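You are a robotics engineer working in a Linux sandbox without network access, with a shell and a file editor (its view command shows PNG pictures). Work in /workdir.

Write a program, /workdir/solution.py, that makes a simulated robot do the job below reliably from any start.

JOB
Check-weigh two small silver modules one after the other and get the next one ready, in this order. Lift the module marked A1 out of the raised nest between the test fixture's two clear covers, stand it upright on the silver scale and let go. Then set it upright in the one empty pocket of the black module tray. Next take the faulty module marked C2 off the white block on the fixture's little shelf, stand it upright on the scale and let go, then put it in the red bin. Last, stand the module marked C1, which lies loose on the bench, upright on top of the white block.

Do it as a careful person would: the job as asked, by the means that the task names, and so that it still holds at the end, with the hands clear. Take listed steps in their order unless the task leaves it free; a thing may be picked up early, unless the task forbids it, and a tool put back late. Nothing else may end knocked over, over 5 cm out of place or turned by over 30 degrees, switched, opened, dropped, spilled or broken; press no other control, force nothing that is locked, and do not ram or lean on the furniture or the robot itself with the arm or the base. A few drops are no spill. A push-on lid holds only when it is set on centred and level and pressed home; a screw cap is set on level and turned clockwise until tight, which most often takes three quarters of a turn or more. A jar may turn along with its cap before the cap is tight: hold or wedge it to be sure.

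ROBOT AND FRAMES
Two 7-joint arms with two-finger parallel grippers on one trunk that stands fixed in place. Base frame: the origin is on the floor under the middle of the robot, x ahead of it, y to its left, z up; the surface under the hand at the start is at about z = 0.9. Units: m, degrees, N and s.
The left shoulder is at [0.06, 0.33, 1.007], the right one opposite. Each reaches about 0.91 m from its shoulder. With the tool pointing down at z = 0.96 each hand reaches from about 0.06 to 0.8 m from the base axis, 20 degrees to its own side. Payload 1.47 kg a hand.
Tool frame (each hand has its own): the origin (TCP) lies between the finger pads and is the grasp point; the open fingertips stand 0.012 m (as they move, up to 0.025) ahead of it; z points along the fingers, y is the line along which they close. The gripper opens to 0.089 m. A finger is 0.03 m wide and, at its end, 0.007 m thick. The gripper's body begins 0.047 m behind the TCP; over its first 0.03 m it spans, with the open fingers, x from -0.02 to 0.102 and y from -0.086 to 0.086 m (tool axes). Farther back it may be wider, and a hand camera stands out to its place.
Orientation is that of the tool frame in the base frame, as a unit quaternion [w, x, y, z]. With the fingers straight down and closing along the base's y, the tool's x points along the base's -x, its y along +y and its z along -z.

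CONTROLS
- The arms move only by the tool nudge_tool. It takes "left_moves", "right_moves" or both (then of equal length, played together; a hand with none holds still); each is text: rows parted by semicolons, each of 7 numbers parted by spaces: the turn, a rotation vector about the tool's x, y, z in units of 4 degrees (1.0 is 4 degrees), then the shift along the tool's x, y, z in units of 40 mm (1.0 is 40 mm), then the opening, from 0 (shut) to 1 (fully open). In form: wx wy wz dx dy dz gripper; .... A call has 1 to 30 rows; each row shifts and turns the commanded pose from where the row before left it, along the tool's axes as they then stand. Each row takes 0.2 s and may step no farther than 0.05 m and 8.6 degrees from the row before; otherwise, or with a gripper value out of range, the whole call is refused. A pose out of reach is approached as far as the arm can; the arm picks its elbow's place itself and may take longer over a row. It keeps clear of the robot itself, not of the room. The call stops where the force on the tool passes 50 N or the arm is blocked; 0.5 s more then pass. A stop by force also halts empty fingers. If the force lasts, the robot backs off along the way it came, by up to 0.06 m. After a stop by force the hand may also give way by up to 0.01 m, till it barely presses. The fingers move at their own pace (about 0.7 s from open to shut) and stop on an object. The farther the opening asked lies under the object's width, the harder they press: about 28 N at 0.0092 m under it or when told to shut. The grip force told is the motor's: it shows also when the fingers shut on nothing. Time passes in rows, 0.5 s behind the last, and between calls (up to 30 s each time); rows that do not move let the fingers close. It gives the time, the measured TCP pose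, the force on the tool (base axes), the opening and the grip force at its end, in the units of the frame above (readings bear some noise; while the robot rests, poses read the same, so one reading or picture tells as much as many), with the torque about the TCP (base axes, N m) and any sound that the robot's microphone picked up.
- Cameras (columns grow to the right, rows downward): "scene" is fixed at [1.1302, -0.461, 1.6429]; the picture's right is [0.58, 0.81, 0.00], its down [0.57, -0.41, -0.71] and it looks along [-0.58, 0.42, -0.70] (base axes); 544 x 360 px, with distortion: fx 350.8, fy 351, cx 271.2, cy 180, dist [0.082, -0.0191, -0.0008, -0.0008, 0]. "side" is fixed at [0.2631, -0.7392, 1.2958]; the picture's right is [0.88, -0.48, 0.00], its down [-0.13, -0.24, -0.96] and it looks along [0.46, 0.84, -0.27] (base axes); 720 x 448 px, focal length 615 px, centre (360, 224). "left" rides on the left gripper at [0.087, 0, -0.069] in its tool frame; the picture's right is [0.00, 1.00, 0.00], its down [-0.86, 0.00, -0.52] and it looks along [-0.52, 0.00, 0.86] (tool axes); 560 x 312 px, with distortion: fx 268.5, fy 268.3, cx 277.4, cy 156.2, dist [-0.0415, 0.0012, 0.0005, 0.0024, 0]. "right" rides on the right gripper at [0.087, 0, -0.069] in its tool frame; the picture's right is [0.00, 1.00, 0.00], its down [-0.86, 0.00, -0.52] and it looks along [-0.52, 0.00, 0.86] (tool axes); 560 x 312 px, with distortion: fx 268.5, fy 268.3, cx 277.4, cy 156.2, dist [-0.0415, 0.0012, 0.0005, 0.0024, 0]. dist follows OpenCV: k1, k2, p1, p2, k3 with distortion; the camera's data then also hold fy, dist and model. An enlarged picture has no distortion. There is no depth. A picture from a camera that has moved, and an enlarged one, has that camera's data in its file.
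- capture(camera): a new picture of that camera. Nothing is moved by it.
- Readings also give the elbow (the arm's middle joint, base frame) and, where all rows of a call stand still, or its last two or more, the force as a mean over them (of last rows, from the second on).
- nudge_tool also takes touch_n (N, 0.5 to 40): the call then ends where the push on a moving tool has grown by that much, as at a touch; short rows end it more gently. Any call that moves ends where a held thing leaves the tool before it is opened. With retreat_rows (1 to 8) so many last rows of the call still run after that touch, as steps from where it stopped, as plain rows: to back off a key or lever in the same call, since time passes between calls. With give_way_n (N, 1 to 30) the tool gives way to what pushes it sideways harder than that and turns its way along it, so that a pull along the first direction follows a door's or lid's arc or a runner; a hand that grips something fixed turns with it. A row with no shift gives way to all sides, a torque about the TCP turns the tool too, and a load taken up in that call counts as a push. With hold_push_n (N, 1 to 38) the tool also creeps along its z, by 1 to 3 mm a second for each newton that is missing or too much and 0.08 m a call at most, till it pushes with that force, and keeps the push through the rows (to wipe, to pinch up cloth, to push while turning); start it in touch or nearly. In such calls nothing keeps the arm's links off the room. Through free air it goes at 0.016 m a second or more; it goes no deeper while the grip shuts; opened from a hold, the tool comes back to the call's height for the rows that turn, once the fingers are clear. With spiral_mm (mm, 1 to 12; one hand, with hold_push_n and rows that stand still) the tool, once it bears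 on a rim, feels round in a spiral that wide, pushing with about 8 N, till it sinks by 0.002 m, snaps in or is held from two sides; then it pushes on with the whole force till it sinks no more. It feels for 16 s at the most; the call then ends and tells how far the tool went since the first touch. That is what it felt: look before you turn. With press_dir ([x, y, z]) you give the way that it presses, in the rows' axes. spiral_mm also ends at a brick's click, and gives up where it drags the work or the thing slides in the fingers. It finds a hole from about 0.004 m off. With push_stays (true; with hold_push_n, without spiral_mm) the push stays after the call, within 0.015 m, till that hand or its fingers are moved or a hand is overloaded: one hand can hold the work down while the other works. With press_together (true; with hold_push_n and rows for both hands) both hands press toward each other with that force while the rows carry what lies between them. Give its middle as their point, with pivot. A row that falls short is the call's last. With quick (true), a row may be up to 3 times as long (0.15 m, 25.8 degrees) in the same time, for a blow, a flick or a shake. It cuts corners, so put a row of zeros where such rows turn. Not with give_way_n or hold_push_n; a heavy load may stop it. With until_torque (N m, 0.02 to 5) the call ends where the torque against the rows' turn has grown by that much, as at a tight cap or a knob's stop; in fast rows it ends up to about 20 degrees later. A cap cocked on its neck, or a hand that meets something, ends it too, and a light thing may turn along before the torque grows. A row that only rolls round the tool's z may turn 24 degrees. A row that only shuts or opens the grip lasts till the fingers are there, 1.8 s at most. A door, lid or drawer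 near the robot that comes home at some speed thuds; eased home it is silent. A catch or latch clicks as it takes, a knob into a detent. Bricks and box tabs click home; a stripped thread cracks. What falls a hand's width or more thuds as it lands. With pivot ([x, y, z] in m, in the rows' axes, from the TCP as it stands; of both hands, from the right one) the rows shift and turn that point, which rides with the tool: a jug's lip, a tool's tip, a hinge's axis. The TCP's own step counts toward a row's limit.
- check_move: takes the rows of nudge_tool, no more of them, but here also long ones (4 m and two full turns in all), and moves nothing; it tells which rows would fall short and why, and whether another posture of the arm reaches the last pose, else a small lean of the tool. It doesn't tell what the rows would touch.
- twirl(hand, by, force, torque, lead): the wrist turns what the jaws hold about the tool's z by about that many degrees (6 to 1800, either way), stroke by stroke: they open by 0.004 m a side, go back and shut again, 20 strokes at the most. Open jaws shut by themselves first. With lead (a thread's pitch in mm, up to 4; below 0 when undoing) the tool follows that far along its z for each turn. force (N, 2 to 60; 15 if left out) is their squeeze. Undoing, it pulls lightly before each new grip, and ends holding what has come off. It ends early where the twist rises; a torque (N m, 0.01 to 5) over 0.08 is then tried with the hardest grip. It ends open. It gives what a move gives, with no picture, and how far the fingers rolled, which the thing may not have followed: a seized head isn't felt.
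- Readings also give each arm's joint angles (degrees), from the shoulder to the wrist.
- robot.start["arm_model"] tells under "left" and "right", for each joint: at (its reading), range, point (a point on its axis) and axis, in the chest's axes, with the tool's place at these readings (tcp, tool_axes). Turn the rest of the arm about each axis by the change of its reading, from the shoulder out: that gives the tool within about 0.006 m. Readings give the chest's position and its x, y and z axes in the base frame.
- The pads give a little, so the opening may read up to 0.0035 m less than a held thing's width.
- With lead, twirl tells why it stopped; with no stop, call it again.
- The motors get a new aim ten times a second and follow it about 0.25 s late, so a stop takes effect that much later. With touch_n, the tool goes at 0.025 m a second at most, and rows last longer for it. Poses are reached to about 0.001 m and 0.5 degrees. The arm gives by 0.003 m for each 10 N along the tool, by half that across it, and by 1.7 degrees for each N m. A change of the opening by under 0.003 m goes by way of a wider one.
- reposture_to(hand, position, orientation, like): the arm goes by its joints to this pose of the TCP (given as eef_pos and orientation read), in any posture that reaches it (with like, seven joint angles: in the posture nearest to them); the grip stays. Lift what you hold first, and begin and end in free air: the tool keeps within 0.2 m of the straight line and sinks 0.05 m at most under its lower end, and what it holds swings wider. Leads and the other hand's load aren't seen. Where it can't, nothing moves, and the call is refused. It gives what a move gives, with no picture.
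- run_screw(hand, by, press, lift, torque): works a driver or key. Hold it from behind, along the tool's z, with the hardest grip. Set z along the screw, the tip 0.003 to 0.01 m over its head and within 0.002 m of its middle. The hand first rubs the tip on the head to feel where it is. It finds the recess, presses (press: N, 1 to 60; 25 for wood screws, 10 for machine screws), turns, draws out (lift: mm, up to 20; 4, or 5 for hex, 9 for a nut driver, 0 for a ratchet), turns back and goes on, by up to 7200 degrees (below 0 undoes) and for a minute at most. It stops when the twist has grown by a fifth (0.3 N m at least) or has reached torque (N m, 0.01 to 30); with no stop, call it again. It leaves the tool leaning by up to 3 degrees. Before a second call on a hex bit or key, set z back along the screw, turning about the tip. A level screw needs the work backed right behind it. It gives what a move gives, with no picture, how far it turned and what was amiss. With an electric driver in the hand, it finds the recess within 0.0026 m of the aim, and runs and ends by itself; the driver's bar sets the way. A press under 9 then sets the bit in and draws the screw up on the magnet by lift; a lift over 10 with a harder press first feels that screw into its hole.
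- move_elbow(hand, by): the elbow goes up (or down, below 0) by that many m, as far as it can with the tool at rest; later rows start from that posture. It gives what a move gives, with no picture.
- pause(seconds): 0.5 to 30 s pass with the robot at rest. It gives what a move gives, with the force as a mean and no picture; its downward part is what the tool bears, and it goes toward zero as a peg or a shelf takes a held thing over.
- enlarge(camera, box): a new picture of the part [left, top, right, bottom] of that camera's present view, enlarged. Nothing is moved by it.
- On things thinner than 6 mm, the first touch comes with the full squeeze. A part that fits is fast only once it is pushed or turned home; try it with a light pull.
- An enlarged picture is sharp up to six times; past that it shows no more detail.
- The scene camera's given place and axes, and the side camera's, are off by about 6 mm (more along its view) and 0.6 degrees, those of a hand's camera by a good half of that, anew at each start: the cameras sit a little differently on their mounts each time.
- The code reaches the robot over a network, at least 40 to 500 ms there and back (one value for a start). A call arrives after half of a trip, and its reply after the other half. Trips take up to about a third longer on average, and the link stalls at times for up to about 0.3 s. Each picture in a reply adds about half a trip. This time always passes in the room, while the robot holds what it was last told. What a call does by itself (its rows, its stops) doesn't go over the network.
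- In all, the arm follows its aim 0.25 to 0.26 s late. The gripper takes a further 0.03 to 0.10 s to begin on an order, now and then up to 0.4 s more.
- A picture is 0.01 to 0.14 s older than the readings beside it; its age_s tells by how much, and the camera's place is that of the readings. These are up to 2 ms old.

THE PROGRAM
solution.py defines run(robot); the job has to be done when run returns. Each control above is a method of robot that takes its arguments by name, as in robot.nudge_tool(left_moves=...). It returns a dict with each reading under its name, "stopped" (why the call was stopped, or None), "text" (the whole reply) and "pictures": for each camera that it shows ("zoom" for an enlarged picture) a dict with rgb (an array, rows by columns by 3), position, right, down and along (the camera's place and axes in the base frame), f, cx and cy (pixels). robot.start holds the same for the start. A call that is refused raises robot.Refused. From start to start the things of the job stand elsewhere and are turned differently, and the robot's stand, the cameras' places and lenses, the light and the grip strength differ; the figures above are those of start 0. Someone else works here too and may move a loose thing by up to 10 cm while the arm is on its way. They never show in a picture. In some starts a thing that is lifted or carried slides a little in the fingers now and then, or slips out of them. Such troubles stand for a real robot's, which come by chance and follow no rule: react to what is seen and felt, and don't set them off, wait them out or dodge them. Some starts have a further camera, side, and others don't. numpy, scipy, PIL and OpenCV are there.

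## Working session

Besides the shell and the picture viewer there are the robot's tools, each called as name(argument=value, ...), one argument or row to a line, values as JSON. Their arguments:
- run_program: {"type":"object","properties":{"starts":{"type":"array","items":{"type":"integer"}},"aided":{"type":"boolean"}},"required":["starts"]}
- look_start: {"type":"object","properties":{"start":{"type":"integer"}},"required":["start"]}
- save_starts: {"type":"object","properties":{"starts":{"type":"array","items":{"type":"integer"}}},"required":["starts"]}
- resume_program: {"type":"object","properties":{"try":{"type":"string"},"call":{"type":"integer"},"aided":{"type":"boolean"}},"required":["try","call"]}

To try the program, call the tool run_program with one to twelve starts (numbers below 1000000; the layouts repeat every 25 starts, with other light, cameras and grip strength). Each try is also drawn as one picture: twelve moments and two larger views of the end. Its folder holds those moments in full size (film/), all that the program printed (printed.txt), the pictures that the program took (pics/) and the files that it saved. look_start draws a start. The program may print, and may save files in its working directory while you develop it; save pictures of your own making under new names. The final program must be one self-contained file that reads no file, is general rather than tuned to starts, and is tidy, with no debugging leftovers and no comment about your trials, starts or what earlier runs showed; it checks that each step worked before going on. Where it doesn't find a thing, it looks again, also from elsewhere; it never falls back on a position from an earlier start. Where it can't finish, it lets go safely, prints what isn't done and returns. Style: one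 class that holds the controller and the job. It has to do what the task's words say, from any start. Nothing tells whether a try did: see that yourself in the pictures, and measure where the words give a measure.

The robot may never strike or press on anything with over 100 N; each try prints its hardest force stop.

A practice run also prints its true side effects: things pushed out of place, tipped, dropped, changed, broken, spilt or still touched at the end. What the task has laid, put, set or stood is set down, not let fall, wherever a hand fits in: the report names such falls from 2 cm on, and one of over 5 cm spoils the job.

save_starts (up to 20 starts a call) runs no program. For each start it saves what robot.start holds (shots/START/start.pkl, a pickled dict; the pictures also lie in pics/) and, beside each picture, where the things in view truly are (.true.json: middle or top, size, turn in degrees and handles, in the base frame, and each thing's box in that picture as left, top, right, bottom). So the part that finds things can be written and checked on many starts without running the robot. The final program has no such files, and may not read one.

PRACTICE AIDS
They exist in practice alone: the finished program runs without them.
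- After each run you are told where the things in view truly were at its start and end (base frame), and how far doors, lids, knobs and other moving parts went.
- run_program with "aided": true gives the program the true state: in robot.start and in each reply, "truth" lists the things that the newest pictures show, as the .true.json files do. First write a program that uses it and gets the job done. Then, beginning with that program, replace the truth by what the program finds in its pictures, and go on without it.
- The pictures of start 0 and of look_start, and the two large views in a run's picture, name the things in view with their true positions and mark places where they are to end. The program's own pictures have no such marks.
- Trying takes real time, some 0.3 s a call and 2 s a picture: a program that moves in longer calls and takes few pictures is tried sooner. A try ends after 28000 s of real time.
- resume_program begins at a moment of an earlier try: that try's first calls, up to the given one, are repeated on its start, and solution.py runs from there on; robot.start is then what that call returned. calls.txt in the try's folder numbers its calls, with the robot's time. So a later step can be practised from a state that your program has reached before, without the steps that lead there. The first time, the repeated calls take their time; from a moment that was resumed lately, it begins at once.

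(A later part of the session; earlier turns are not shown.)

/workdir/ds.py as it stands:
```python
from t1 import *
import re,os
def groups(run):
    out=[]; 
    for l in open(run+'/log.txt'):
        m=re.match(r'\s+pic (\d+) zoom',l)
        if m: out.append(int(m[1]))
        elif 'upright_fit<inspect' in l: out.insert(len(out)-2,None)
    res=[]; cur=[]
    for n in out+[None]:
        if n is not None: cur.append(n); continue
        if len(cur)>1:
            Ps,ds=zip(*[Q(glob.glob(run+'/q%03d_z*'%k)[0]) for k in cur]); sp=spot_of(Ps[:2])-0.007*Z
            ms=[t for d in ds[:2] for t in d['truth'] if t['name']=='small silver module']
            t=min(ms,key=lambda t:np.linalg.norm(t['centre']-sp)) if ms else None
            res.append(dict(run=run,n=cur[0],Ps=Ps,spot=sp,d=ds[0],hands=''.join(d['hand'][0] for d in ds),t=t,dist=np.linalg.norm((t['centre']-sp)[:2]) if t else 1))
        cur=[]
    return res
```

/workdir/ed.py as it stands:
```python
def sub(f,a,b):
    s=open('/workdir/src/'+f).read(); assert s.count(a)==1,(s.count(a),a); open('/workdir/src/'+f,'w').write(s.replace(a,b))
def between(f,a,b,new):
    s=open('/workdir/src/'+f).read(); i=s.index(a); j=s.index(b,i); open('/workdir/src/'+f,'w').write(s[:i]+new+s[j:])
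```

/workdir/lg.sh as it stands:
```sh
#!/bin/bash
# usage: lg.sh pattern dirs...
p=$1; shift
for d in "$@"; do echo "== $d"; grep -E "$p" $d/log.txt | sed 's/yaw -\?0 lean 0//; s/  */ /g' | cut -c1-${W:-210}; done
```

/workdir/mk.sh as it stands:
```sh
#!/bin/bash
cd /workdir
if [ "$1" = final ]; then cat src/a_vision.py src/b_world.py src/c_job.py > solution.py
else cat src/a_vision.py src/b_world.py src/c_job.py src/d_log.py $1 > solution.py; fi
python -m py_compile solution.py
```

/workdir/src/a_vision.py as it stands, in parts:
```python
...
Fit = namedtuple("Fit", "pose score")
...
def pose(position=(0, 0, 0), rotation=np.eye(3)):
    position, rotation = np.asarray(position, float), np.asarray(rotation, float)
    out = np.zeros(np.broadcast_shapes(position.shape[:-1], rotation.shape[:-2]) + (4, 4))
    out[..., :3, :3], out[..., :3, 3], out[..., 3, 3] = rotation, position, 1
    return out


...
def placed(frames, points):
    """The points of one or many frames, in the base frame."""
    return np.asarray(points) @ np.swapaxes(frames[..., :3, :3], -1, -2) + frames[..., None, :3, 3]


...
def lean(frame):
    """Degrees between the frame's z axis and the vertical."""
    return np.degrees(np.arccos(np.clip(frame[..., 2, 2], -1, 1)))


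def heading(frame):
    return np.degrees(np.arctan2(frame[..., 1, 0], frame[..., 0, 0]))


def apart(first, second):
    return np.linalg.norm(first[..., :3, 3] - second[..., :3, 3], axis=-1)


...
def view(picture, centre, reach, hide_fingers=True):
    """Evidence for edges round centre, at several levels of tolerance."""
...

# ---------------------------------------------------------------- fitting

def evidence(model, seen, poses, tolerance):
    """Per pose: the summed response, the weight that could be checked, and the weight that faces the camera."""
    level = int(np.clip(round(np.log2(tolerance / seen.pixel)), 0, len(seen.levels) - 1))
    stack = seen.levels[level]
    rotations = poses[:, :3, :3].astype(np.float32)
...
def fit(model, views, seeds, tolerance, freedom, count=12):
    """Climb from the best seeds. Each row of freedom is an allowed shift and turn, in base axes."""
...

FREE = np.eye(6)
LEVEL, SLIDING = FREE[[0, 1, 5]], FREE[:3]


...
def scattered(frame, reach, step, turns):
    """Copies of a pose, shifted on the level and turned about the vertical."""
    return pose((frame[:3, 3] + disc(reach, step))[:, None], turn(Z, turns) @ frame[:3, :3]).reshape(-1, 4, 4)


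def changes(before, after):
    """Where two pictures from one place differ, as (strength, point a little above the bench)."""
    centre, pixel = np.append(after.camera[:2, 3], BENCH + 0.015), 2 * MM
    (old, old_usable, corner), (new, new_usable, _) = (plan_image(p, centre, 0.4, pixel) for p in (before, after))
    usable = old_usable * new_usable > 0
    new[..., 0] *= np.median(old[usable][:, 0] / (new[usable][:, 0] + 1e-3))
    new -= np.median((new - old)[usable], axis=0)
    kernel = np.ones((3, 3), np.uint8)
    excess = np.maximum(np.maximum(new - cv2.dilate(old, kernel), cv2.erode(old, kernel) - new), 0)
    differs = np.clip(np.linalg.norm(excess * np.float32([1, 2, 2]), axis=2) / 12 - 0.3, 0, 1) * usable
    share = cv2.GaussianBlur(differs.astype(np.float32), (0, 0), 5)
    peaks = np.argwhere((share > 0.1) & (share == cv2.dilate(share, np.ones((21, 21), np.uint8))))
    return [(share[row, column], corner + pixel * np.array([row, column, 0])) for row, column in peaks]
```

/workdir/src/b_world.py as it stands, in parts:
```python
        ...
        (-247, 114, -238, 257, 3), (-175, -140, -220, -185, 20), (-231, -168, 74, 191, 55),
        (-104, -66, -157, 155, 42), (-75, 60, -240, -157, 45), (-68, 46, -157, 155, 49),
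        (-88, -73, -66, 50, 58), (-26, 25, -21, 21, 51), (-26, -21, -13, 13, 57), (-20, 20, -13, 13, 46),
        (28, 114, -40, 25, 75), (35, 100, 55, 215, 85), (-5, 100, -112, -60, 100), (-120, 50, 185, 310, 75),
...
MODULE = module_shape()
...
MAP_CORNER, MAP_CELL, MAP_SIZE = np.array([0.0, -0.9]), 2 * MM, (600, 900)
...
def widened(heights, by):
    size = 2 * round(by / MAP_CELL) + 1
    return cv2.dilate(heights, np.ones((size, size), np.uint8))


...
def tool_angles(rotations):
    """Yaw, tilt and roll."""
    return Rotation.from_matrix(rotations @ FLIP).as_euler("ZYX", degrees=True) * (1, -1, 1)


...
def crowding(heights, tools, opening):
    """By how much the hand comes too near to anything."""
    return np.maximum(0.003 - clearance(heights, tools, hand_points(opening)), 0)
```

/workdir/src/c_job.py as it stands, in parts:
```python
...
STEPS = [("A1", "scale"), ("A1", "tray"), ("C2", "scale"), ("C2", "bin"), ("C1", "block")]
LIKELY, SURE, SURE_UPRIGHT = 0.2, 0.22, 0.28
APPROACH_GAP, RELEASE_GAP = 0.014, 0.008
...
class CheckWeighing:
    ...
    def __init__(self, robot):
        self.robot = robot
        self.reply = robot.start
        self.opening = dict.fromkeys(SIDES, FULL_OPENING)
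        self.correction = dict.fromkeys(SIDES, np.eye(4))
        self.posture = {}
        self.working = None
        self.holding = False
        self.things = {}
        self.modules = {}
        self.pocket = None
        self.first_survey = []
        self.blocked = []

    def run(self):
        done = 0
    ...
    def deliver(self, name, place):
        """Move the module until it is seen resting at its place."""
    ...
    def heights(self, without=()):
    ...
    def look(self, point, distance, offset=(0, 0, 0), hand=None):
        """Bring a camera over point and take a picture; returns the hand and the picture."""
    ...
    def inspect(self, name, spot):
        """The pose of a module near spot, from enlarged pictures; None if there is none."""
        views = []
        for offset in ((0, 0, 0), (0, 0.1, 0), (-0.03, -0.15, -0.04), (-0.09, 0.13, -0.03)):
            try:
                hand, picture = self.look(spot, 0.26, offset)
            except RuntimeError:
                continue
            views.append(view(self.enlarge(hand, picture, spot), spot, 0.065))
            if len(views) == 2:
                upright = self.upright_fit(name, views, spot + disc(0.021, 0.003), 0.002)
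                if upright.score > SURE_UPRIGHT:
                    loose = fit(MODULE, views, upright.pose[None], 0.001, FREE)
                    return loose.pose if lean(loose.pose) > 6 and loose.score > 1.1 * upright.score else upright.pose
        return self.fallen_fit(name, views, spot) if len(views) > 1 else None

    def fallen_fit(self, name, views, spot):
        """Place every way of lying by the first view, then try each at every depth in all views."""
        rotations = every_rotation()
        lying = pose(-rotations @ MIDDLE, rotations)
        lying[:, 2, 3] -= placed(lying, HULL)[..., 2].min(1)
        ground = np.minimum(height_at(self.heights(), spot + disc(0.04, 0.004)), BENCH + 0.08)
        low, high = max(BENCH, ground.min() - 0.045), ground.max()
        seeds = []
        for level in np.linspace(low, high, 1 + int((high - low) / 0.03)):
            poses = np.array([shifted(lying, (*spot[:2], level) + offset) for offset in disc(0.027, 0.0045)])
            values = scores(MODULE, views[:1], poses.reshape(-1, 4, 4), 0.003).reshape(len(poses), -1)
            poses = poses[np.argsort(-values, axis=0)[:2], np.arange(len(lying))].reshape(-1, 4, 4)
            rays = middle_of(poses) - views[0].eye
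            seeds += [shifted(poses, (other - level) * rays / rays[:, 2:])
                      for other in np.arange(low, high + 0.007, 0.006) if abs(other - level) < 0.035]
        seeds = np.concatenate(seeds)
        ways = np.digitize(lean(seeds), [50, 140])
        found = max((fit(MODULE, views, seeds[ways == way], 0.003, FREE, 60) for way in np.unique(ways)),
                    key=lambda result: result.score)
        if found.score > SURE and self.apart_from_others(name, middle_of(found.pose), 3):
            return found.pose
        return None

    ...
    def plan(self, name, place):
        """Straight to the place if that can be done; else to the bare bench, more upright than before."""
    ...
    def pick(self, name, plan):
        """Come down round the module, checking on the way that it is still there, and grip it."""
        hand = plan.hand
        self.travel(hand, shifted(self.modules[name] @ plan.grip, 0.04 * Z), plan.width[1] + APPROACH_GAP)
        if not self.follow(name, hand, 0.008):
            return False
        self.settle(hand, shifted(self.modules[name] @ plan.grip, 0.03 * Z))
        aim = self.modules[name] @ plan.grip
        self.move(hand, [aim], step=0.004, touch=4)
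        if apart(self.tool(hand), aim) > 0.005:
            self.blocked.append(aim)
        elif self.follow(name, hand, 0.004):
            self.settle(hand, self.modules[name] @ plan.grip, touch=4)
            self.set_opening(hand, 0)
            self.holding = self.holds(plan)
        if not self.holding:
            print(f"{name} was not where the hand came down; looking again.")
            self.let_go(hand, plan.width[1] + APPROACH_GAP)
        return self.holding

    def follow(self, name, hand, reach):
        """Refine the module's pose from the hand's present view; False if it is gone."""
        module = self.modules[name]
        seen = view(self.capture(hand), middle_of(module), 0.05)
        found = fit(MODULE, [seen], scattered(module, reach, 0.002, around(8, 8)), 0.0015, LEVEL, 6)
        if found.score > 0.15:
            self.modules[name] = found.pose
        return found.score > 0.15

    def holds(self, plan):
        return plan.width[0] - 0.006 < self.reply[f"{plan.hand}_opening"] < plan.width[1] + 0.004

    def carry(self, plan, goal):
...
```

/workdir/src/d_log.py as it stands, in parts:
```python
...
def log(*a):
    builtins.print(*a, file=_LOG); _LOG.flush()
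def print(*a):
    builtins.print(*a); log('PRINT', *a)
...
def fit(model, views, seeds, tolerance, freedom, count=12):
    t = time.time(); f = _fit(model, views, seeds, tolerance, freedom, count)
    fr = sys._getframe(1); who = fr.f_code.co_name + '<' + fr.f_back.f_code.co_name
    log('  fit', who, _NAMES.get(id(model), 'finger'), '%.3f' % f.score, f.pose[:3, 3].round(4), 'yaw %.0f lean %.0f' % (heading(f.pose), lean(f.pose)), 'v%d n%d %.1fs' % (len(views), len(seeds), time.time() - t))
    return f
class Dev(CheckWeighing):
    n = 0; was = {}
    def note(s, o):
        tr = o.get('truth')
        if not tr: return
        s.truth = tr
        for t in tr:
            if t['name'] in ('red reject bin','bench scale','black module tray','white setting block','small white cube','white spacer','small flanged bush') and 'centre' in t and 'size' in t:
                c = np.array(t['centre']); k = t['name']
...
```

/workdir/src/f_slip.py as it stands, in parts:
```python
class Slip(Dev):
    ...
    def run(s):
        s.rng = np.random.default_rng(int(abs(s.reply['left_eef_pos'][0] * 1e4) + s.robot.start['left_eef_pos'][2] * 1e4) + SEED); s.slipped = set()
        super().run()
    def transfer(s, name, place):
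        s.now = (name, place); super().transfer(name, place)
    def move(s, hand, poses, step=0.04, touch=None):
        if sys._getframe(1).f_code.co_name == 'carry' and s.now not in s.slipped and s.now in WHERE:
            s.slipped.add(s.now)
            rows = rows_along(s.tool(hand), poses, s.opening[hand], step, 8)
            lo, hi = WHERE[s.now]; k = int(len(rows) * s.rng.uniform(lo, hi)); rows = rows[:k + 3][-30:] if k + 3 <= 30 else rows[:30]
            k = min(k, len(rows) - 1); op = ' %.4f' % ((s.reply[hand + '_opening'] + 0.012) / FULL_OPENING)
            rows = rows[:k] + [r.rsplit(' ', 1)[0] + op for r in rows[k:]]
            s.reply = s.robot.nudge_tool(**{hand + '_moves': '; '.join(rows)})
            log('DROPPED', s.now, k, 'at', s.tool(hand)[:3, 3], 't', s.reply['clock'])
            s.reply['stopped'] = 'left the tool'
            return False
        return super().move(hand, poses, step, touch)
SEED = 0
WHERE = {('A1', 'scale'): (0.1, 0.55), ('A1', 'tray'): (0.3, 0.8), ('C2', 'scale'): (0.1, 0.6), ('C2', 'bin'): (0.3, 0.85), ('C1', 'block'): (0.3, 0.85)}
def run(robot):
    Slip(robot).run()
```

View /workdir/v/a.png

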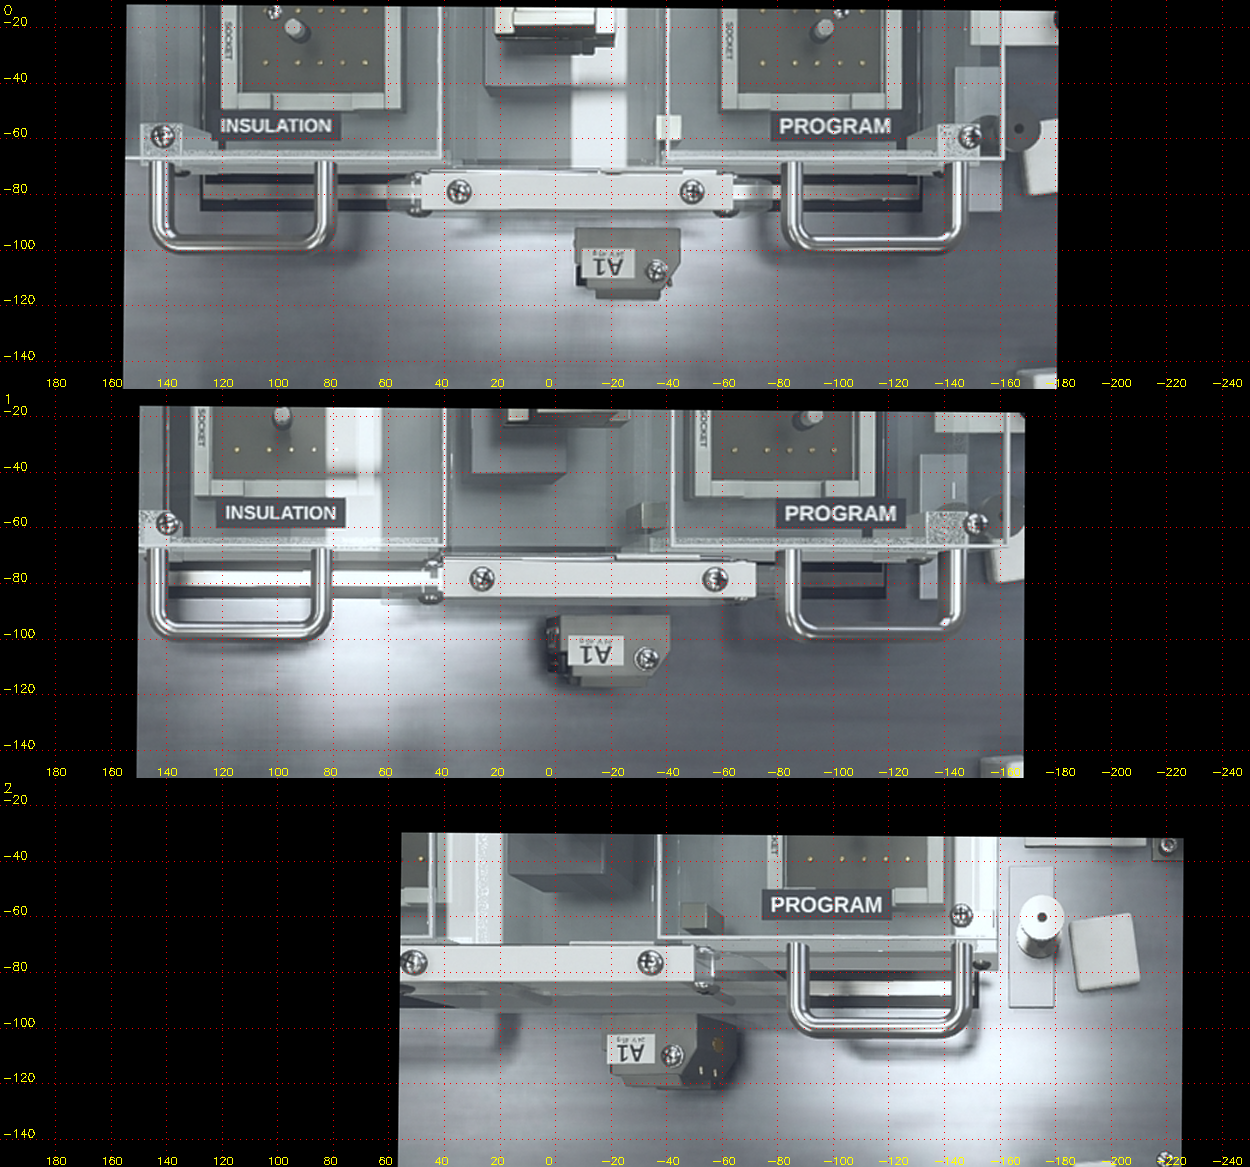

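```bash
cd /workdir && python - <<'E'
from ed import *
sub('b_world.py','''        (-104, -66, -157, 155, 42), (-75, 60, -240, -157, 45), (-68, 46, -157, 155, 49),
        (-88, -73, -66, 50, 58), (-26, 25''','''        (-87, -66, -157, 155, 12), (-103, -66, 78, 147, 42), (-103, -66, -149, -81, 42), (-87, -70, -81, 64, 42),
        (-90, 60, -240, -157, 45), (-68, 46, -157, 155, 49), (-68, -32, -34, 38, 3), (-87, -70, -66, 50, 58),
        (-26, 25''')
sub('a_vision.py','''FREE = np.eye(6)
LEVEL, SLIDING = FREE[[0, 1, 5]], FREE[:3]
''','')
sub('a_vision.py','''# ---------------------------------------------------------------- fitting
''','''# ---------------------------------------------------------------- fitting

FREE = np.eye(6)
LEVEL, SLIDING = FREE[[0, 1, 5]], FREE[:3]

''')
sub('a_vision.py','''def changes(before''','''def agreed_fit(model, views, frame):
    """Refine a pose while letting each view shift by the little that its camera may be off."""
    for tolerance in (0.001, 0.0006):
        aligned = []
        for seen in views:
            own = fit(model, [seen], scattered(frame, 0.002, 0.001, [0]), 0.001, FREE[:2], 3).pose
            offset = frame[:3, 3] - own[:3, 3]
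            aligned.append(seen._replace(eye=seen.eye + offset, corner=seen.corner + offset))
        frame, score = fit(model, aligned, frame[None], tolerance, FREE, 3)
    return Fit(frame, score)


def changes(before''')
s=open('src/a_vision.py').read().replace('\n\n\n\n','\n\n\n'); open('src/a_vision.py','w').write(s)
sub('c_job.py','''        found = max((fit(MODULE, views, seeds[ways == way], 0.003, FREE, 60) for way in np.unique(ways)),
                    key=lambda result: result.score)
''','''        found = max((agreed_fit(MODULE, views, fit(MODULE, views, seeds[ways == way], 0.003, FREE, 60).pose)
                     for way in np.unique(ways)), key=lambda result: result.score)
''')
sub('c_job.py','LIKELY, SURE, SURE_UPRIGHT = 0.2, 0.22, 0.28','LIKELY, SURE, SURE_UPRIGHT = 0.2, 0.21, 0.28')
sub('c_job.py','''        views = []
        for offset in ((0, 0, 0), (0, 0.1, 0)''','''        views, hand = [], None
        for offset in ((0, 0, 0), (0, 0.1, 0)''')
sub('c_job.py','hand, picture = self.look(spot, 0.26, offset)','hand, picture = self.look(spot, 0.26, offset, hand)')
sub('c_job.py','''        if found.score > 0.15:
            self.modules[name] = found.pose
        return found.score > 0.15
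''','''        if found.score > 0.15:
            self.modules[name] = found.pose
            return True
        hidden = self.unseen is not None and apart(self.unseen, module) < 0.004
        self.unseen = module
        return hidden
''')
sub('c_job.py','''"""Refine the module's pose from the hand's present view; False if it is gone."""''','''"""Refine the module's pose from the hand's present view; False if it may be gone.

        A module that was missed in the same place before, and then found there again, is only hidden.
        """''')
sub('c_job.py','''        self.blocked = []
''','''        self.blocked = []
        self.unseen = None
''')
sub('c_job.py','''            self.holding = self.holds(plan)
''','''            self.holding, self.unseen = self.holds(plan), None
''')
sub('d_log.py','''    log('  fit', who''','''    if fr.f_code.co_name not in ('agreed_fit', '<genexpr>'): log('  fit', who''')
sub('d_log.py','''class Dev(''','''_agreed = agreed_fit
def agreed_fit(model, views, frame):
    f = _agreed(model, views, frame); log('  fit fallen %.3f' % f.score, f.pose[:3, 3].round(4), 'yaw %.0f lean %.0f' % (heading(f.pose), lean(f.pose)), 'v%d' % len(views)); return f
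class Dev(''')
E
cat > t4.py <<'E'
from ds import *
import cProfile,pstats
def setup(run,n,name):
    g=[g for g in groups(run) if g['n']==n][0]; j=job(g['d']); j.modules.pop(name,None)
    M=j.fallen_fit(name,[view(P,g['spot'],0.065) for P in g['Ps']],g['spot']); j.modules[name]=M
    j.first_survey=[Q(glob.glob(run+'/q%03d_*'%n)[0])[0] for n in (1,2,3,4)]
    j.robot=None; j.can_follow=lambda h,t:True; j.working='right'; return j,M
def show(j,name,place):
    M=j.modules[name]; t=time.time(); p=j.plan(name,place); print('%.1fs'%(time.time()-t),p.hand,p.width,p.final,tool_angles((M@p.grip)[:3,:3]).round(),tool_angles((p.goal@p.grip)[:3,:3]).round(),lean(p.goal).round(),p.goal[:3,3],crowding(widened(j.heights([name]),MAP_CELL),M@p.grip,p.width[1]+APPROACH_GAP),(placed(p.grip,[(-.015,0,.0248),(.015,0,.0248)])*1000).round(1).tolist()); return p
if __name__=='__main__':
    j,M=setup('runs/013_start13',41,'A1'); pr=cProfile.Profile(); pr.enable(); show(j,'A1','scale'); pr.disable(); pstats.Stats(pr).sort_stats('cumtime').print_stats(14)
E
python t4.py | cut -c1-170 | grep -v '^$'
```

```text
4.0s right (0.039, 0.04) False [ 1.  5. -7.] [-0.  4. -0.] 90.0 [ 0.54  -0.378  0.916] 0.0 [[0.0, -5.3, 31.6], [0.0, -3.0, 1.7]]
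         184581 function calls (184564 primitive calls) in 3.992 seconds
   Ordered by: cumulative time
   List reduced from 357 to 14 due to restriction <14>
   ncalls  tottime  percall  cumtime  percall filename:lineno(function)
        1    0.000    0.000    3.992    3.992 /workdir/t4.py:8(show)
        1    0.001    0.001    3.969    3.969 <string>:390(plan)
        1    0.007    0.007    2.328    2.328 <string>:331(free_spots)
        1    0.000    0.000    2.284    2.284 <string>:186(wide_views)
        4    0.533    0.133    2.284    0.571 <string>:275(view)
        2    0.021    0.011    1.635    0.818 <string>:369(plans)
        2    0.180    0.090    1.032    0.516 <string>:344(options)
       52    0.663    0.013    0.663    0.013 {GaussianBlur}
        4    0.334    0.083    0.476    0.119 <string>:248(edge_channels)
      228    0.007    0.000    0.455    0.002 <string>:195(crowding)
      228    0.030    0.000    0.445    0.002 <string>:69(clearance)
      899    0.385    0.000    0.395    0.000 <string>:37(placed)
```

```bash
cd /workdir && ./mk.sh
```

```text
(no output)
```

run_program(
  starts=[1,2,3,6,9,16],
  aided=true,
)

```text
start 1: the program ran to its end; ended at 472 s after 226 calls; force stops 0; side effects: none; picture: runs/014_start1/film.png
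truly, at the start (base frame, m): small silver module middle [0.898, -0.279, 0.96], turned 90.0 degrees; bench scale pan top [0.564, -0.1, 0.918], turned -90.0 degrees; corner tray pocket top [0.686, 0.067, 0.904], turned -90.0 degrees; small silver module middle [0.699, -0.13, 0.987], turned 90.0 degrees; red reject bin top [0.436, 0.215, 0.902], turned 86.0 degrees; small silver module middle [0.596, -0.27, 0.914], turned 90.0 degrees; white setting block middle [0.699, -0.13, 0.964], turned 90.0 degrees; bench scale tare button middle [0.46, -0.155, 0.919], slid to -0.0 (shut 0.0, open 0.002); red reject bin middle [0.436, 0.215, 0.927], turned 86.0 degrees; bench scale middle [0.546, -0.1, 0.909], turned -90.0 degrees
truly, at the end (base frame, m): small silver module middle [0.688, 0.068, 0.918], turned 90.0 degrees; bench scale pan top [0.564, -0.1, 0.918], turned -90.0 degrees; corner tray pocket top [0.686, 0.068, 0.904], turned -90.0 degrees; small silver module middle [0.437, 0.216, 0.918], turned 86.0 degrees; red reject bin top [0.436, 0.215, 0.902], turned 86.0 degrees; small silver module middle [0.699, -0.129, 0.987], turned 90.0 degrees; white setting block middle [0.699, -0.13, 0.964], turned 90.0 degrees; red reject bin middle [0.436, 0.215, 0.927], turned 86.0 degrees; bench scale tare button middle [0.46, -0.155, 0.919], slid to -0.0 (shut 0.0, open 0.002)
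truly, parts that move: bench scale tare button slides from 0 (shut) to 2 (open) mm: -0 at the start, -0 to -0 on the way, -0 at the end; right clamp lever turns from 0 (shut) to 59 (open) degrees: -0 at the start, -0 to -0 on the way, -0 at the end; right clamp bar turns from -3 (shut) to 90 (open) degrees: -1 at the start, -1 to -1 on the way, -1 at the end; insulation test cover turns from 0 (shut) to 100 (open) degrees: -0 at the start, -0 to -0 on the way, -0 at the end; red emergency stop slides from 0 (shut) to 8 (open) mm: 0 at the start, 0 to 0 on the way, 0 at the end; white reset key slides from 0 (shut) to 4 (open) mm: -0 at the start, -0 to -0 on the way, -0 at the end; yellow insulation key slides from 0 (shut) to 4 (open) mm: -0 at the start, -0 to -0 on the way, -0 at the end; programming cover turns from 0 (shut) to 100 (open) degrees: -0 at the start, -0 to -0 on the way, -0 at the end
A1 rests at the scale.
A1 rests at the tray.
C2 rests at the scale.
C2 rests at the bin.
C1 rests at the block.
A1 rests at the tray.
C2 rests at the bin.
Done: A1 and C2 are weighed, A1 is in the tray, C2 in the bin and C1 on the block.

start 2: the program ran to its end; ended at 447 s after 252 calls; force stops 0; side effects: none; picture: runs/014_start2/film.png
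truly, at the start (base frame, m): small silver module middle [0.848, -0.279, 0.96], turned 90.0 degrees; bench scale pan top [0.528, -0.1, 0.918], turned -90.0 degrees; corner tray pocket top [0.65, 0.068, 0.904], turned -90.0 degrees; small silver module middle [0.649, -0.129, 0.987], turned 90.0 degrees; red reject bin top [0.436, 0.179, 0.902], turned 104.0 degrees; small silver module middle [0.576, -0.284, 0.914], turned -64.0 degrees; white setting block middle [0.649, -0.129, 0.964], turned 90.0 degrees; red reject bin middle [0.436, 0.179, 0.927], turned 104.0 degrees; bench scale tare button middle [0.424, -0.155, 0.919], slid to -0.0 (shut 0.0, open 0.002); bench scale middle [0.51, -0.1, 0.909], turned -90.0 degrees; small silver module middle [0.65, 0.123, 0.918], turned -88.0 degrees; small silver module middle [0.65, 0.178, 0.918], turned -90.0 degrees; small silver module middle [0.65, 0.233, 0.918], turned -92.0 degrees; black module tray middle [0.68, 0.15, 0.906], turned -90.0 degrees; small silver module middle [0.71, 0.123, 0.918], turned -89.0 degrees; small silver module middle [0.71, 0.068, 0.918], turned -87.0 degrees
truly, at the end (base frame, m): small silver module middle [0.651, 0.069, 0.918], turned 90.0 degrees; bench scale pan top [0.528, -0.1, 0.918], turned -90.0 degrees; corner tray pocket top [0.65, 0.068, 0.904], turned -90.0 degrees; small silver module middle [0.437, 0.179, 0.918], turned 104.0 degrees; red reject bin top [0.436, 0.179, 0.902], turned 104.0 degrees; small silver module middle [0.65, -0.131, 0.987], turned -90.0 degrees; white setting block middle [0.649, -0.129, 0.964], turned 90.0 degrees; red reject bin middle [0.436, 0.179, 0.927], turned 104.0 degrees; bench scale tare button middle [0.424, -0.155, 0.919],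 slid to -0.0 (shut 0.0, open 0.002)
truly, parts that move: bench scale tare button slides from 0 (shut) to 2 (open) mm: -0 at the start, -0 to -0 on the way, -0 at the end; right clamp lever turns from 0 (shut) to 59 (open) degrees: -0 at the start, -0 to -0 on the way, -0 at the end; insulation test cover turns from 0 (shut) to 100 (open) degrees: -0 at the start, -0 to -0 on the way, -0 at the end; right clamp bar turns from -3 (shut) to 90 (open) degrees: -1 at the start, -1 to -1 on the way, -1 at the end; test probe slides from 0 (shut) to 12 (open) mm: -0 at the start, -0 to -0 on the way, -0 at the end; red emergency stop slides from 0 (shut) to 8 (open) mm: 0 at the start, 0 to 0 on the way, 0 at the end; white reset key slides from 0 (shut) to 4 (open) mm: -0 at the start, -0 to -0 on the way, -0 at the end; yellow insulation key slides from 0 (shut) to 4 (open) mm: -0 at the start, -0 to -0 on the way, -0 at the end
A1 rests at the scale.
A1 rests at the tray.
C2 rests at the scale.
C2 rests at the bin.
The module slipped out of the fingers.
C1 rests at the block.
A1 rests at the tray.
C2 rests at the bin.
Done: A1 and C2 are weighed, A1 is in the tray, C2 in the bin and C1 on the block.

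start 3: the program ran to its end; ended at 456 s after 235 calls; force stops 0; side effects: none; picture: runs/014_start3/film.png
truly, at the start (base frame, m): small silver module middle [0.848, -0.229, 0.96], turned 90.0 degrees; bench scale pan top [0.504, -0.05, 0.918], turned -90.0 degrees; corner tray pocket top [0.626, 0.118, 0.904], turned -90.0 degrees; small silver module middle [0.649, -0.079, 0.987], turned 90.0 degrees; red reject bin top [0.403, 0.14, 0.902], turned 86.0 degrees; small silver module middle [0.577, -0.201, 0.914], turned 43.0 degrees; white setting block middle [0.649, -0.079, 0.964], turned 90.0 degrees; bench scale tare button middle [0.4, -0.105, 0.919], slid to -0.0 (shut 0.0, open 0.002); red reject bin middle [0.403, 0.14, 0.927], turned 86.0 degrees; bench scale middle [0.486, -0.05, 0.909], turned -90.0 degrees; small silver module middle [0.626, 0.173, 0.918], turned -88.0 degrees; small silver module middle [0.626, 0.228, 0.918], turned -90.0 degrees; small silver module middle [0.626, 0.283, 0.918], turned -92.0 degrees; black module tray middle [0.656, 0.2, 0.906], turned -90.0 degrees; small silver module middle [0.686, 0.118, 0.918], turned -87.0 degrees
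truly, at the end (base frame, m): small silver module middle [0.627, 0.12, 0.918], turned 91.0 degrees; bench scale pan top [0.504, -0.05, 0.918], turned -90.0 degrees; corner tray pocket top [0.626, 0.118, 0.904], turned -90.0 degrees; small silver module middle [0.405, 0.142, 0.918], turned 87.0 degrees; red reject bin top [0.403, 0.14, 0.902], turned 86.0 degrees; small silver module middle [0.651, -0.079, 0.987], turned 91.0 degrees; white setting block middle [0.649, -0.079, 0.964], turned 90.0 degrees; red reject bin middle [0.403, 0.14, 0.927], turned 86.0 degrees; small silver module middle [0.626, 0.283, 0.918], turned -92.0 degrees; bench scale tare button middle [0.4, -0.105, 0.919], slid to -0.0 (shut 0.0, open 0.002); small silver module middle [0.626, 0.228, 0.918], turned -90.0 degrees
truly, parts that move: bench scale tare button slides from 0 (shut) to 2 (open) mm: -0 at the start, -0 to -0 on the way, -0 at the end; insulation test cover turns from 0 (shut) to 100 (open) degrees: -0 at the start, -0 to -0 on the way, -0 at the end; right clamp lever turns from 0 (shut) to 59 (open) degrees: -0 at the start, -0 to -0 on the way, -0 at the end; right clamp bar turns from -3 (shut) to 90 (open) degrees: -1 at the start, -1 to -1 on the way, -1 at the end; programming cover turns from 0 (shut) to 100 (open) degrees: -0 at the start, -0 to -0 on the way, -0 at the end; test probe slides from 0 (shut) to 12 (open) mm: -0 at the start, -0 to -0 on the way, -0 at the end; red emergency stop slides from 0 (shut) to 8 (open) mm: 0 at the start, 0 to 0 on the way, 0 at the end; white reset key slides from 0 (shut) to 4 (open) mm: -0 at the start, -0 to -0 on the way, -0 at the end
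A1 rests at the scale.
A1 rests at the tray.
C2 rests at the scale.
C2 rests at the bin.
C1 rests at the block.
A1 rests at the tray.
C2 rests at the bin.
Done: A1 and C2 are weighed, A1 is in the tray, C2 in the bin and C1 on the block.

start 6: the program ran to its end; ended at 425 s after 236 calls; force stops 0; side effects: none; picture: runs/014_start6/film.png
truly, at the start (base frame, m): small silver module middle [0.898, -0.229, 0.96], turned 90.0 degrees; bench scale pan top [0.562, -0.05, 0.918], turned -90.0 degrees; corner tray pocket top [0.684, 0.117, 0.904], turned -90.0 degrees; small silver module middle [0.699, -0.08, 0.987], turned 90.0 degrees; red reject bin top [0.413, 0.329, 0.902], turned 155.0 degrees; small silver module middle [0.594, -0.22, 0.914], turned 90.0 degrees; white setting block middle [0.699, -0.08, 0.964], turned 90.0 degrees; bench scale tare button middle [0.458, -0.105, 0.919], slid to -0.0 (shut 0.0, open 0.002); bench scale middle [0.544, -0.05, 0.909], turned -90.0 degrees; red reject bin middle [0.413, 0.329, 0.927], turned 155.0 degrees
truly, at the end (base frame, m): small silver module middle [0.686, 0.118, 0.918], turned 90.0 degrees; bench scale pan top [0.562, -0.05, 0.918], turned -90.0 degrees; corner tray pocket top [0.684, 0.117, 0.904], turned -90.0 degrees; small silver module middle [0.413, 0.328, 0.918], turned 65.0 degrees; red reject bin top [0.413, 0.329, 0.902], turned 155.0 degrees; small silver module middle [0.7, -0.08, 0.987], turned 91.0 degrees; white setting block middle [0.699, -0.08, 0.964], turned 90.0 degrees; red reject bin middle [0.413, 0.329, 0.927], turned 155.0 degrees; bench scale tare button middle [0.458, -0.105, 0.919], slid to -0.0 (shut 0.0, open 0.002)
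truly, parts that move: bench scale tare button slides from 0 (shut) to 2 (open) mm: -0 at the start, -0 to -0 on the way, -0 at the end; right clamp lever turns from 0 (shut) to 59 (open) degrees: -0 at the start, -0 to -0 on the way, -0 at the end; insulation test cover turns from 0 (shut) to 100 (open) degrees: -0 at the start, -0 to -0 on the way, -0 at the end; right clamp bar turns from -3 (shut) to 90 (open) degrees: -1 at the start, -1 to -1 on the way, -1 at the end; programming cover turns from 0 (shut) to 100 (open) degrees: -0 at the start, -0 to -0 on the way, -0 at the end; red emergency stop slides from 0 (shut) to 8 (open) mm: 0 at the start, 0 to 0 on the way, 0 at the end; white reset key slides from 0 (shut) to 4 (open) mm: -0 at the start, -0 to -0 on the way, -0 at the end; test probe slides from 0 (shut) to 12 (open) mm: -0 at the start, -0 to -0 on the way, -0 at the end
A1 rests at the scale.
A1 rests at the tray.
C2 rests at the scale.
C2 rests at the bin.
C1 rests at the block.
A1 rests at the tray.
C2 rests at the bin.
Done: A1 and C2 are weighed, A1 is in the tray, C2 in the bin and C1 on the block.

start 9: the program ran to its end; ended at 390 s after 227 calls; force stops 0; side effects: none; picture: runs/014_start9/film.png
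truly, at the start (base frame, m): small silver module middle [0.848, -0.229, 0.96], turned 90.0 degrees; bench scale pan top [0.507, -0.05, 0.918], turned -90.0 degrees; corner tray pocket top [0.629, 0.118, 0.904], turned -90.0 degrees; small silver module middle [0.649, -0.079, 0.987], turned 90.0 degrees; red reject bin top [0.45, 0.289, 0.902], turned -96.0 degrees; small silver module middle [0.563, -0.226, 0.914], turned -61.0 degrees; white setting block middle [0.649, -0.079, 0.964], turned 90.0 degrees; red reject bin middle [0.45, 0.289, 0.927], turned -96.0 degrees; bench scale middle [0.489, -0.05, 0.909], turned -90.0 degrees; bench scale tare button middle [0.403, -0.105, 0.919], slid to -0.0 (shut 0.0, open 0.002); small silver module middle [0.629, 0.173, 0.918], turned -88.0 degrees; small silver module middle [0.629, 0.228, 0.918], turned -90.0 degrees; small silver module middle [0.629, 0.283, 0.918], turned -92.0 degrees; black module tray middle [0.659, 0.2, 0.906], turned -90.0 degrees; small silver module middle [0.689, 0.118, 0.918], turned -87.0 degrees; small silver module middle [0.689, 0.173, 0.918], turned -89.0 degrees
truly, at the end (base frame, m): small silver module middle [0.63, 0.119, 0.918], turned 90.0 degrees; bench scale pan top [0.507, -0.05, 0.918], turned -90.0 degrees; corner tray pocket top [0.629, 0.118, 0.904], turned -90.0 degrees; small silver module middle [0.451, 0.29, 0.918], turned 84.0 degrees; red reject bin top [0.45, 0.289, 0.902], turned -96.0 degrees; small silver module middle [0.652, -0.079, 0.987], turned -89.0 degrees; white setting block middle [0.649, -0.079, 0.964], turned 90.0 degrees; red reject bin middle [0.45, 0.289, 0.927], turned -96.0 degrees; small silver module middle [0.629, 0.283, 0.918],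 turned -92.0 degrees; bench scale tare button middle [0.403, -0.105, 0.919], slid to -0.0 (shut 0.0, open 0.002); small silver module middle [0.629, 0.228, 0.918], turned -90.0 degrees
truly, parts that move: bench scale tare button slides from 0 (shut) to 2 (open) mm: -0 at the start, -0 to -0 on the way, -0 at the end; insulation test cover turns from 0 (shut) to 100 (open) degrees: -0 at the start, -0 to -0 on the way, -0 at the end; right clamp lever turns from 0 (shut) to 59 (open) degrees: -0 at the start, -0 to -0 on the way, -0 at the end; right clamp bar turns from -3 (shut) to 90 (open) degrees: -1 at the start, -1 to -1 on the way, -1 at the end; programming cover turns from 0 (shut) to 100 (open) degrees: -0 at the start, -0 to -0 on the way, -0 at the end; test probe slides from 0 (shut) to 12 (open) mm: -0 at the start, -0 to -0 on the way, -0 at the end; red emergency stop slides from 0 (shut) to 8 (open) mm: 0 at the start, 0 to 0 on the way, 0 at the end; white reset key slides from 0 (shut) to 4 (open) mm: -0 at the start, -0 to -0 on the way, -0 at the end
A1 rests at the scale.
A1 rests at the tray.
C2 rests at the scale.
C2 rests at the bin.
C1 rests at the block.
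A1 rests at the tray.
C2 rests at the bin.
Done: A1 and C2 are weighed, A1 is in the tray, C2 in the bin and C1 on the block.

start 16: the program ran to its end; ended at 390 s after 232 calls; force stops 0; side effects: none; picture: runs/014_start16/film.png
truly, at the start (base frame, m): small silver module middle [0.898, -0.279, 0.96], turned 90.0 degrees; bench scale pan top [0.567, -0.1, 0.918], turned -90.0 degrees; corner tray pocket top [0.689, 0.067, 0.904], turned -90.0 degrees; small silver module middle [0.699, -0.13, 0.987], turned 90.0 degrees; red reject bin top [0.397, 0.17, 0.902], turned -116.0 degrees; small silver module middle [0.599, -0.27, 0.914], turned 90.0 degrees; white setting block middle [0.699, -0.13, 0.964], turned 90.0 degrees; red reject bin middle [0.397, 0.17, 0.927], turned -116.0 degrees; bench scale middle [0.549, -0.1, 0.909], turned -90.0 degrees; bench scale tare button middle [0.463, -0.155, 0.919], slid to -0.0 (shut 0.0, open 0.002); small silver module middle [0.689, 0.123, 0.918], turned -88.0 degrees; small silver module middle [0.689, 0.178, 0.918], turned -90.0 degrees; small silver module middle [0.689, 0.233, 0.918], turned -92.0 degrees
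truly, at the end (base frame, m): small silver module middle [0.689, 0.068, 0.918], turned 90.0 degrees; bench scale pan top [0.567, -0.1, 0.918], turned -90.0 degrees; corner tray pocket top [0.689, 0.067, 0.904], turned -90.0 degrees; small silver module middle [0.397, 0.17, 0.918], turned 63.0 degrees; red reject bin top [0.397, 0.17, 0.902], turned -116.0 degrees; small silver module middle [0.7, -0.129, 0.987], turned 90.0 degrees; white setting block middle [0.699, -0.13, 0.964], turned 90.0 degrees; red reject bin middle [0.397, 0.17, 0.927], turned -116.0 degrees; bench scale tare button middle [0.463, -0.155, 0.919], slid to -0.0 (shut 0.0, open 0.002)
truly, parts that move: bench scale tare button slides from 0 (shut) to 2 (open) mm: -0 at the start, -0 to -0 on the way, -0 at the end; right clamp lever turns from 0 (shut) to 59 (open) degrees: -0 at the start, -0 to -0 on the way, -0 at the end; right clamp bar turns from -3 (shut) to 90 (open) degrees: -1 at the start, -1 to -1 on the way, -1 at the end; insulation test cover turns from 0 (shut) to 100 (open) degrees: -0 at the start, -0 to -0 on the way, -0 at the end; red emergency stop slides from 0 (shut) to 8 (open) mm: 0 at the start, 0 to 0 on the way, 0 at the end; white reset key slides from 0 (shut) to 4 (open) mm: -0 at the start, -0 to -0 on the way, -0 at the end; yellow insulation key slides from 0 (shut) to 4 (open) mm: -0 at the start, -0 to -0 on the way, -0 at the end; programming cover turns from 0 (shut) to 100 (open) degrees: -0 at the start, -0 to -0 on the way, -0 at the end
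A1 rests at the scale.
A1 rests at the tray.
C2 rests at the scale.
C2 rests at the bin.
C1 rests at the block.
A1 rests at the tray.
C2 rests at the bin.
Done: A1 and C2 are weighed, A1 is in the tray, C2 in the bin and C1 on the block.
```

```bash
cd /workdir; W=150 ./lg.sh 'PICK False|MOVE|fallen|TRUE|INHAND.*turn ([3-9]|[1-9][0-9])' runs/014_start*; cat > sc.py <<'E'
import sys,re,collections,numpy as np
D=collections.defaultdict(list)
for r in sys.argv[1:]:
    for l in open(r+'/log.txt'):
        m=re.match(r'\s+fit (\S+) (\w+) (-?[\d.]+)',l)
        if m: D[m[1]+' '+m[2]].append(float(m[3]))
for k,v in sorted(D.items()): v=np.sort(v); print(k,len(v),v[:5],'med',np.median(v))
E
python sc.py runs/014_start*; cat runs/014_start2/printed.txt | tail -5
```

```text
== runs/014_start1
== runs/014_start16
 fit fallen 0.258 [ 0.898 -0.278 0.946] v4
 fit fallen 0.259 [ 0.898 -0.279 0.947] yaw 0 lean 1 v4
 fit fallen 0.154 [ 0.898 -0.281 0.963] yaw -34 lean 103 v4
INHAND shift [-0.6 0.4 -2.3] turn 4 lean 4 true [0.399, 0.171, 0.957] yaw -26 tilt 3 err [-0.1 0.2 0.1]
== runs/014_start2
INHAND shift [-0.2 -0.2 -3. ] turn 8 lean 8 true [0.651, 0.069, 0.944] yaw 0 tilt 8 err [-0.1 -0.4 0.3]
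 MOVE carry right err [ -69.5 -163.8 -52.5] at [ 0.587 -0.293 0.964] ('stopped in row 7 (right hand): the held thing left the tool; the commanded pose
 fit fallen 0.323 [ 0.58 -0.283 0.899] yaw -151 lean 4 v4
 fit fallen 0.323 [ 0.58 -0.283 0.899] yaw -151 lean 3 v4
 fit fallen 0.129 [ 0.588 -0.298 0.92 ] yaw -56 lean 105 v4
== runs/014_start3
PICK False op 0.0456 true [0.552, -0.066, 0.932] yaw -4 tilt 0 err [-54.5 19.2 0.3] [21 21 26 88 -9 74 48]
== runs/014_start6
 fit fallen 0.262 [ 0.897 -0.23 0.947] yaw -0 lean 1 v4
 fit fallen 0.167 [ 0.904 -0.235 0.954] yaw -110 lean 62 v4
 fit fallen 0.141 [ 0.894 -0.229 0.97 ] yaw -0 lean 166 v4
INHAND shift [ 1.9 -0.5 -0.7] turn 4 lean 4 true [0.415, 0.328, 0.963] yaw -25 tilt 3 err [1.1 0.2 2. ]
== runs/014_start9
INHAND shift [-1. 0.1 -1.2] turn 4 lean 4 true [0.449, 0.291, 0.961] yaw -6 tilt 2 err [-0.5 -0. -0.1]
INHAND shift [-1. 0.2 -2.3] turn 4 lean 5 true [0.65, -0.078, 0.996] yaw -178 tilt 2 err [-0.1 0.3 -1.3]
calibrate<set_up finger 24 [0.41  0.451 0.459 0.46  0.465] med 0.512
find<deliver bin 18 [0.621 0.626 0.631 0.633 0.633] med 0.6385000000000001
find<deliver block 13 [0.322 0.339 0.359 0.369 0.374] med 0.391
find<deliver scale 24 [0.394 0.406 0.408 0.41  0.411] med 0.429
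find<deliver tray 19 [0.424 0.428 0.435 0.451 0.453] med 0.465
find<find_empty_pocket tray 6 [0.426 0.429 0.453 0.46  0.49 ] med 0.4565
find<set_up fixture 6 [0.344 0.348 0.354 0.367 0.389] med 0.3605
follow<pick module 63 [0.046 0.221 0.228 0.245 0.249] med 0.33
grip_seen<grip_seen module 60 [0.204 0.208 0.233 0.237 0.246] med 0.2995
inspect<locate module 77 [0.29  0.303 0.308 0.314 0.315] med 0.35
search_bench<set_up bin 6 [0.327 0.328 0.334 0.341 0.36 ] med 0.3375
search_bench<set_up fixture 6 [0.152 0.171 0.199 0.208 0.216] med 0.20350000000000001
search_bench<set_up scale 6 [0.268 0.273 0.275 0.282 0.31 ] med 0.27849999999999997
search_bench<set_up tray 6 [0.216 0.222 0.276 0.282 0.301] med 0.279
still_there<transfer bin 6 [0.323 0.334 0.339 0.347 0.379] med 0.34299999999999997
still_there<transfer block 6 [0.202 0.213 0.227 0.28  0.295] med 0.2535
still_there<transfer scale 12 [0.211 0.212 0.215 0.223 0.226] med 0.243
still_there<transfer tray 6 [0.209 0.218 0.223 0.232 0.234] med 0.2275
upright_fit<inspect module 80 [0.251 0.267 0.279 0.284 0.293] med 0.3385
upright_fit<likely_spots module 74 [0.28  0.287 0.29  0.291 0.293] med 0.344
upright_fit<upright_spots module 6 [0.136 0.146 0.148 0.151 0.154] med 0.1495
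The module slipped out of the fingers.
C1 rests at the block.
A1 rests at the tray.
C2 rests at the bin.
Done: A1 and C2 are weighed, A1 is in the tray, C2 in the bin and C1 on the block.
```

View /workdir/runs/014_start2/film.png

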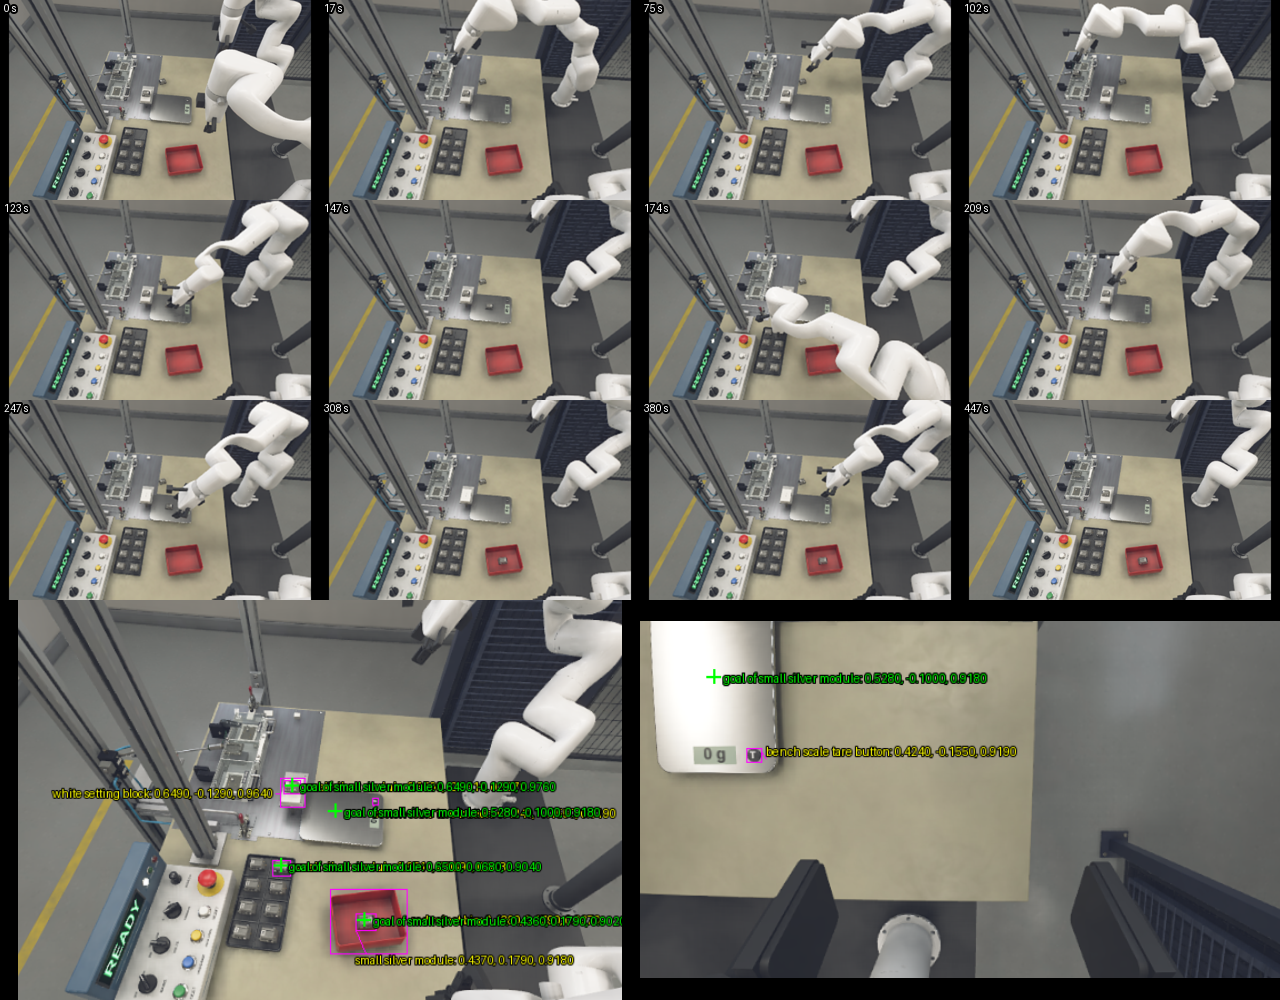

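```bash
cd /workdir && python - <<'E'
from ed import *
sub('f_slip.py',"k = int(len(rows) * s.rng.uniform(lo, hi));","k = int(s.rng.integers(lo, hi + 1));")
between('f_slip.py','WHERE = {','def run(robot)',"WHERE = {('A1', 'scale'): (3, 5), ('C2', 'scale'): (2, 4)}\nSTEPS = STEPS[:3]\n")
sub('f_slip.py',"    def transfer(","    def deliver(s, name, place):\n        if (name, place) in s.__dict__.setdefault('did', set()): return\n        s.did.add((name, place)); super().deliver(name, place)\n    def transfer(")
E
./mk.sh src/f_slip.py
```

```text
(no output)
```

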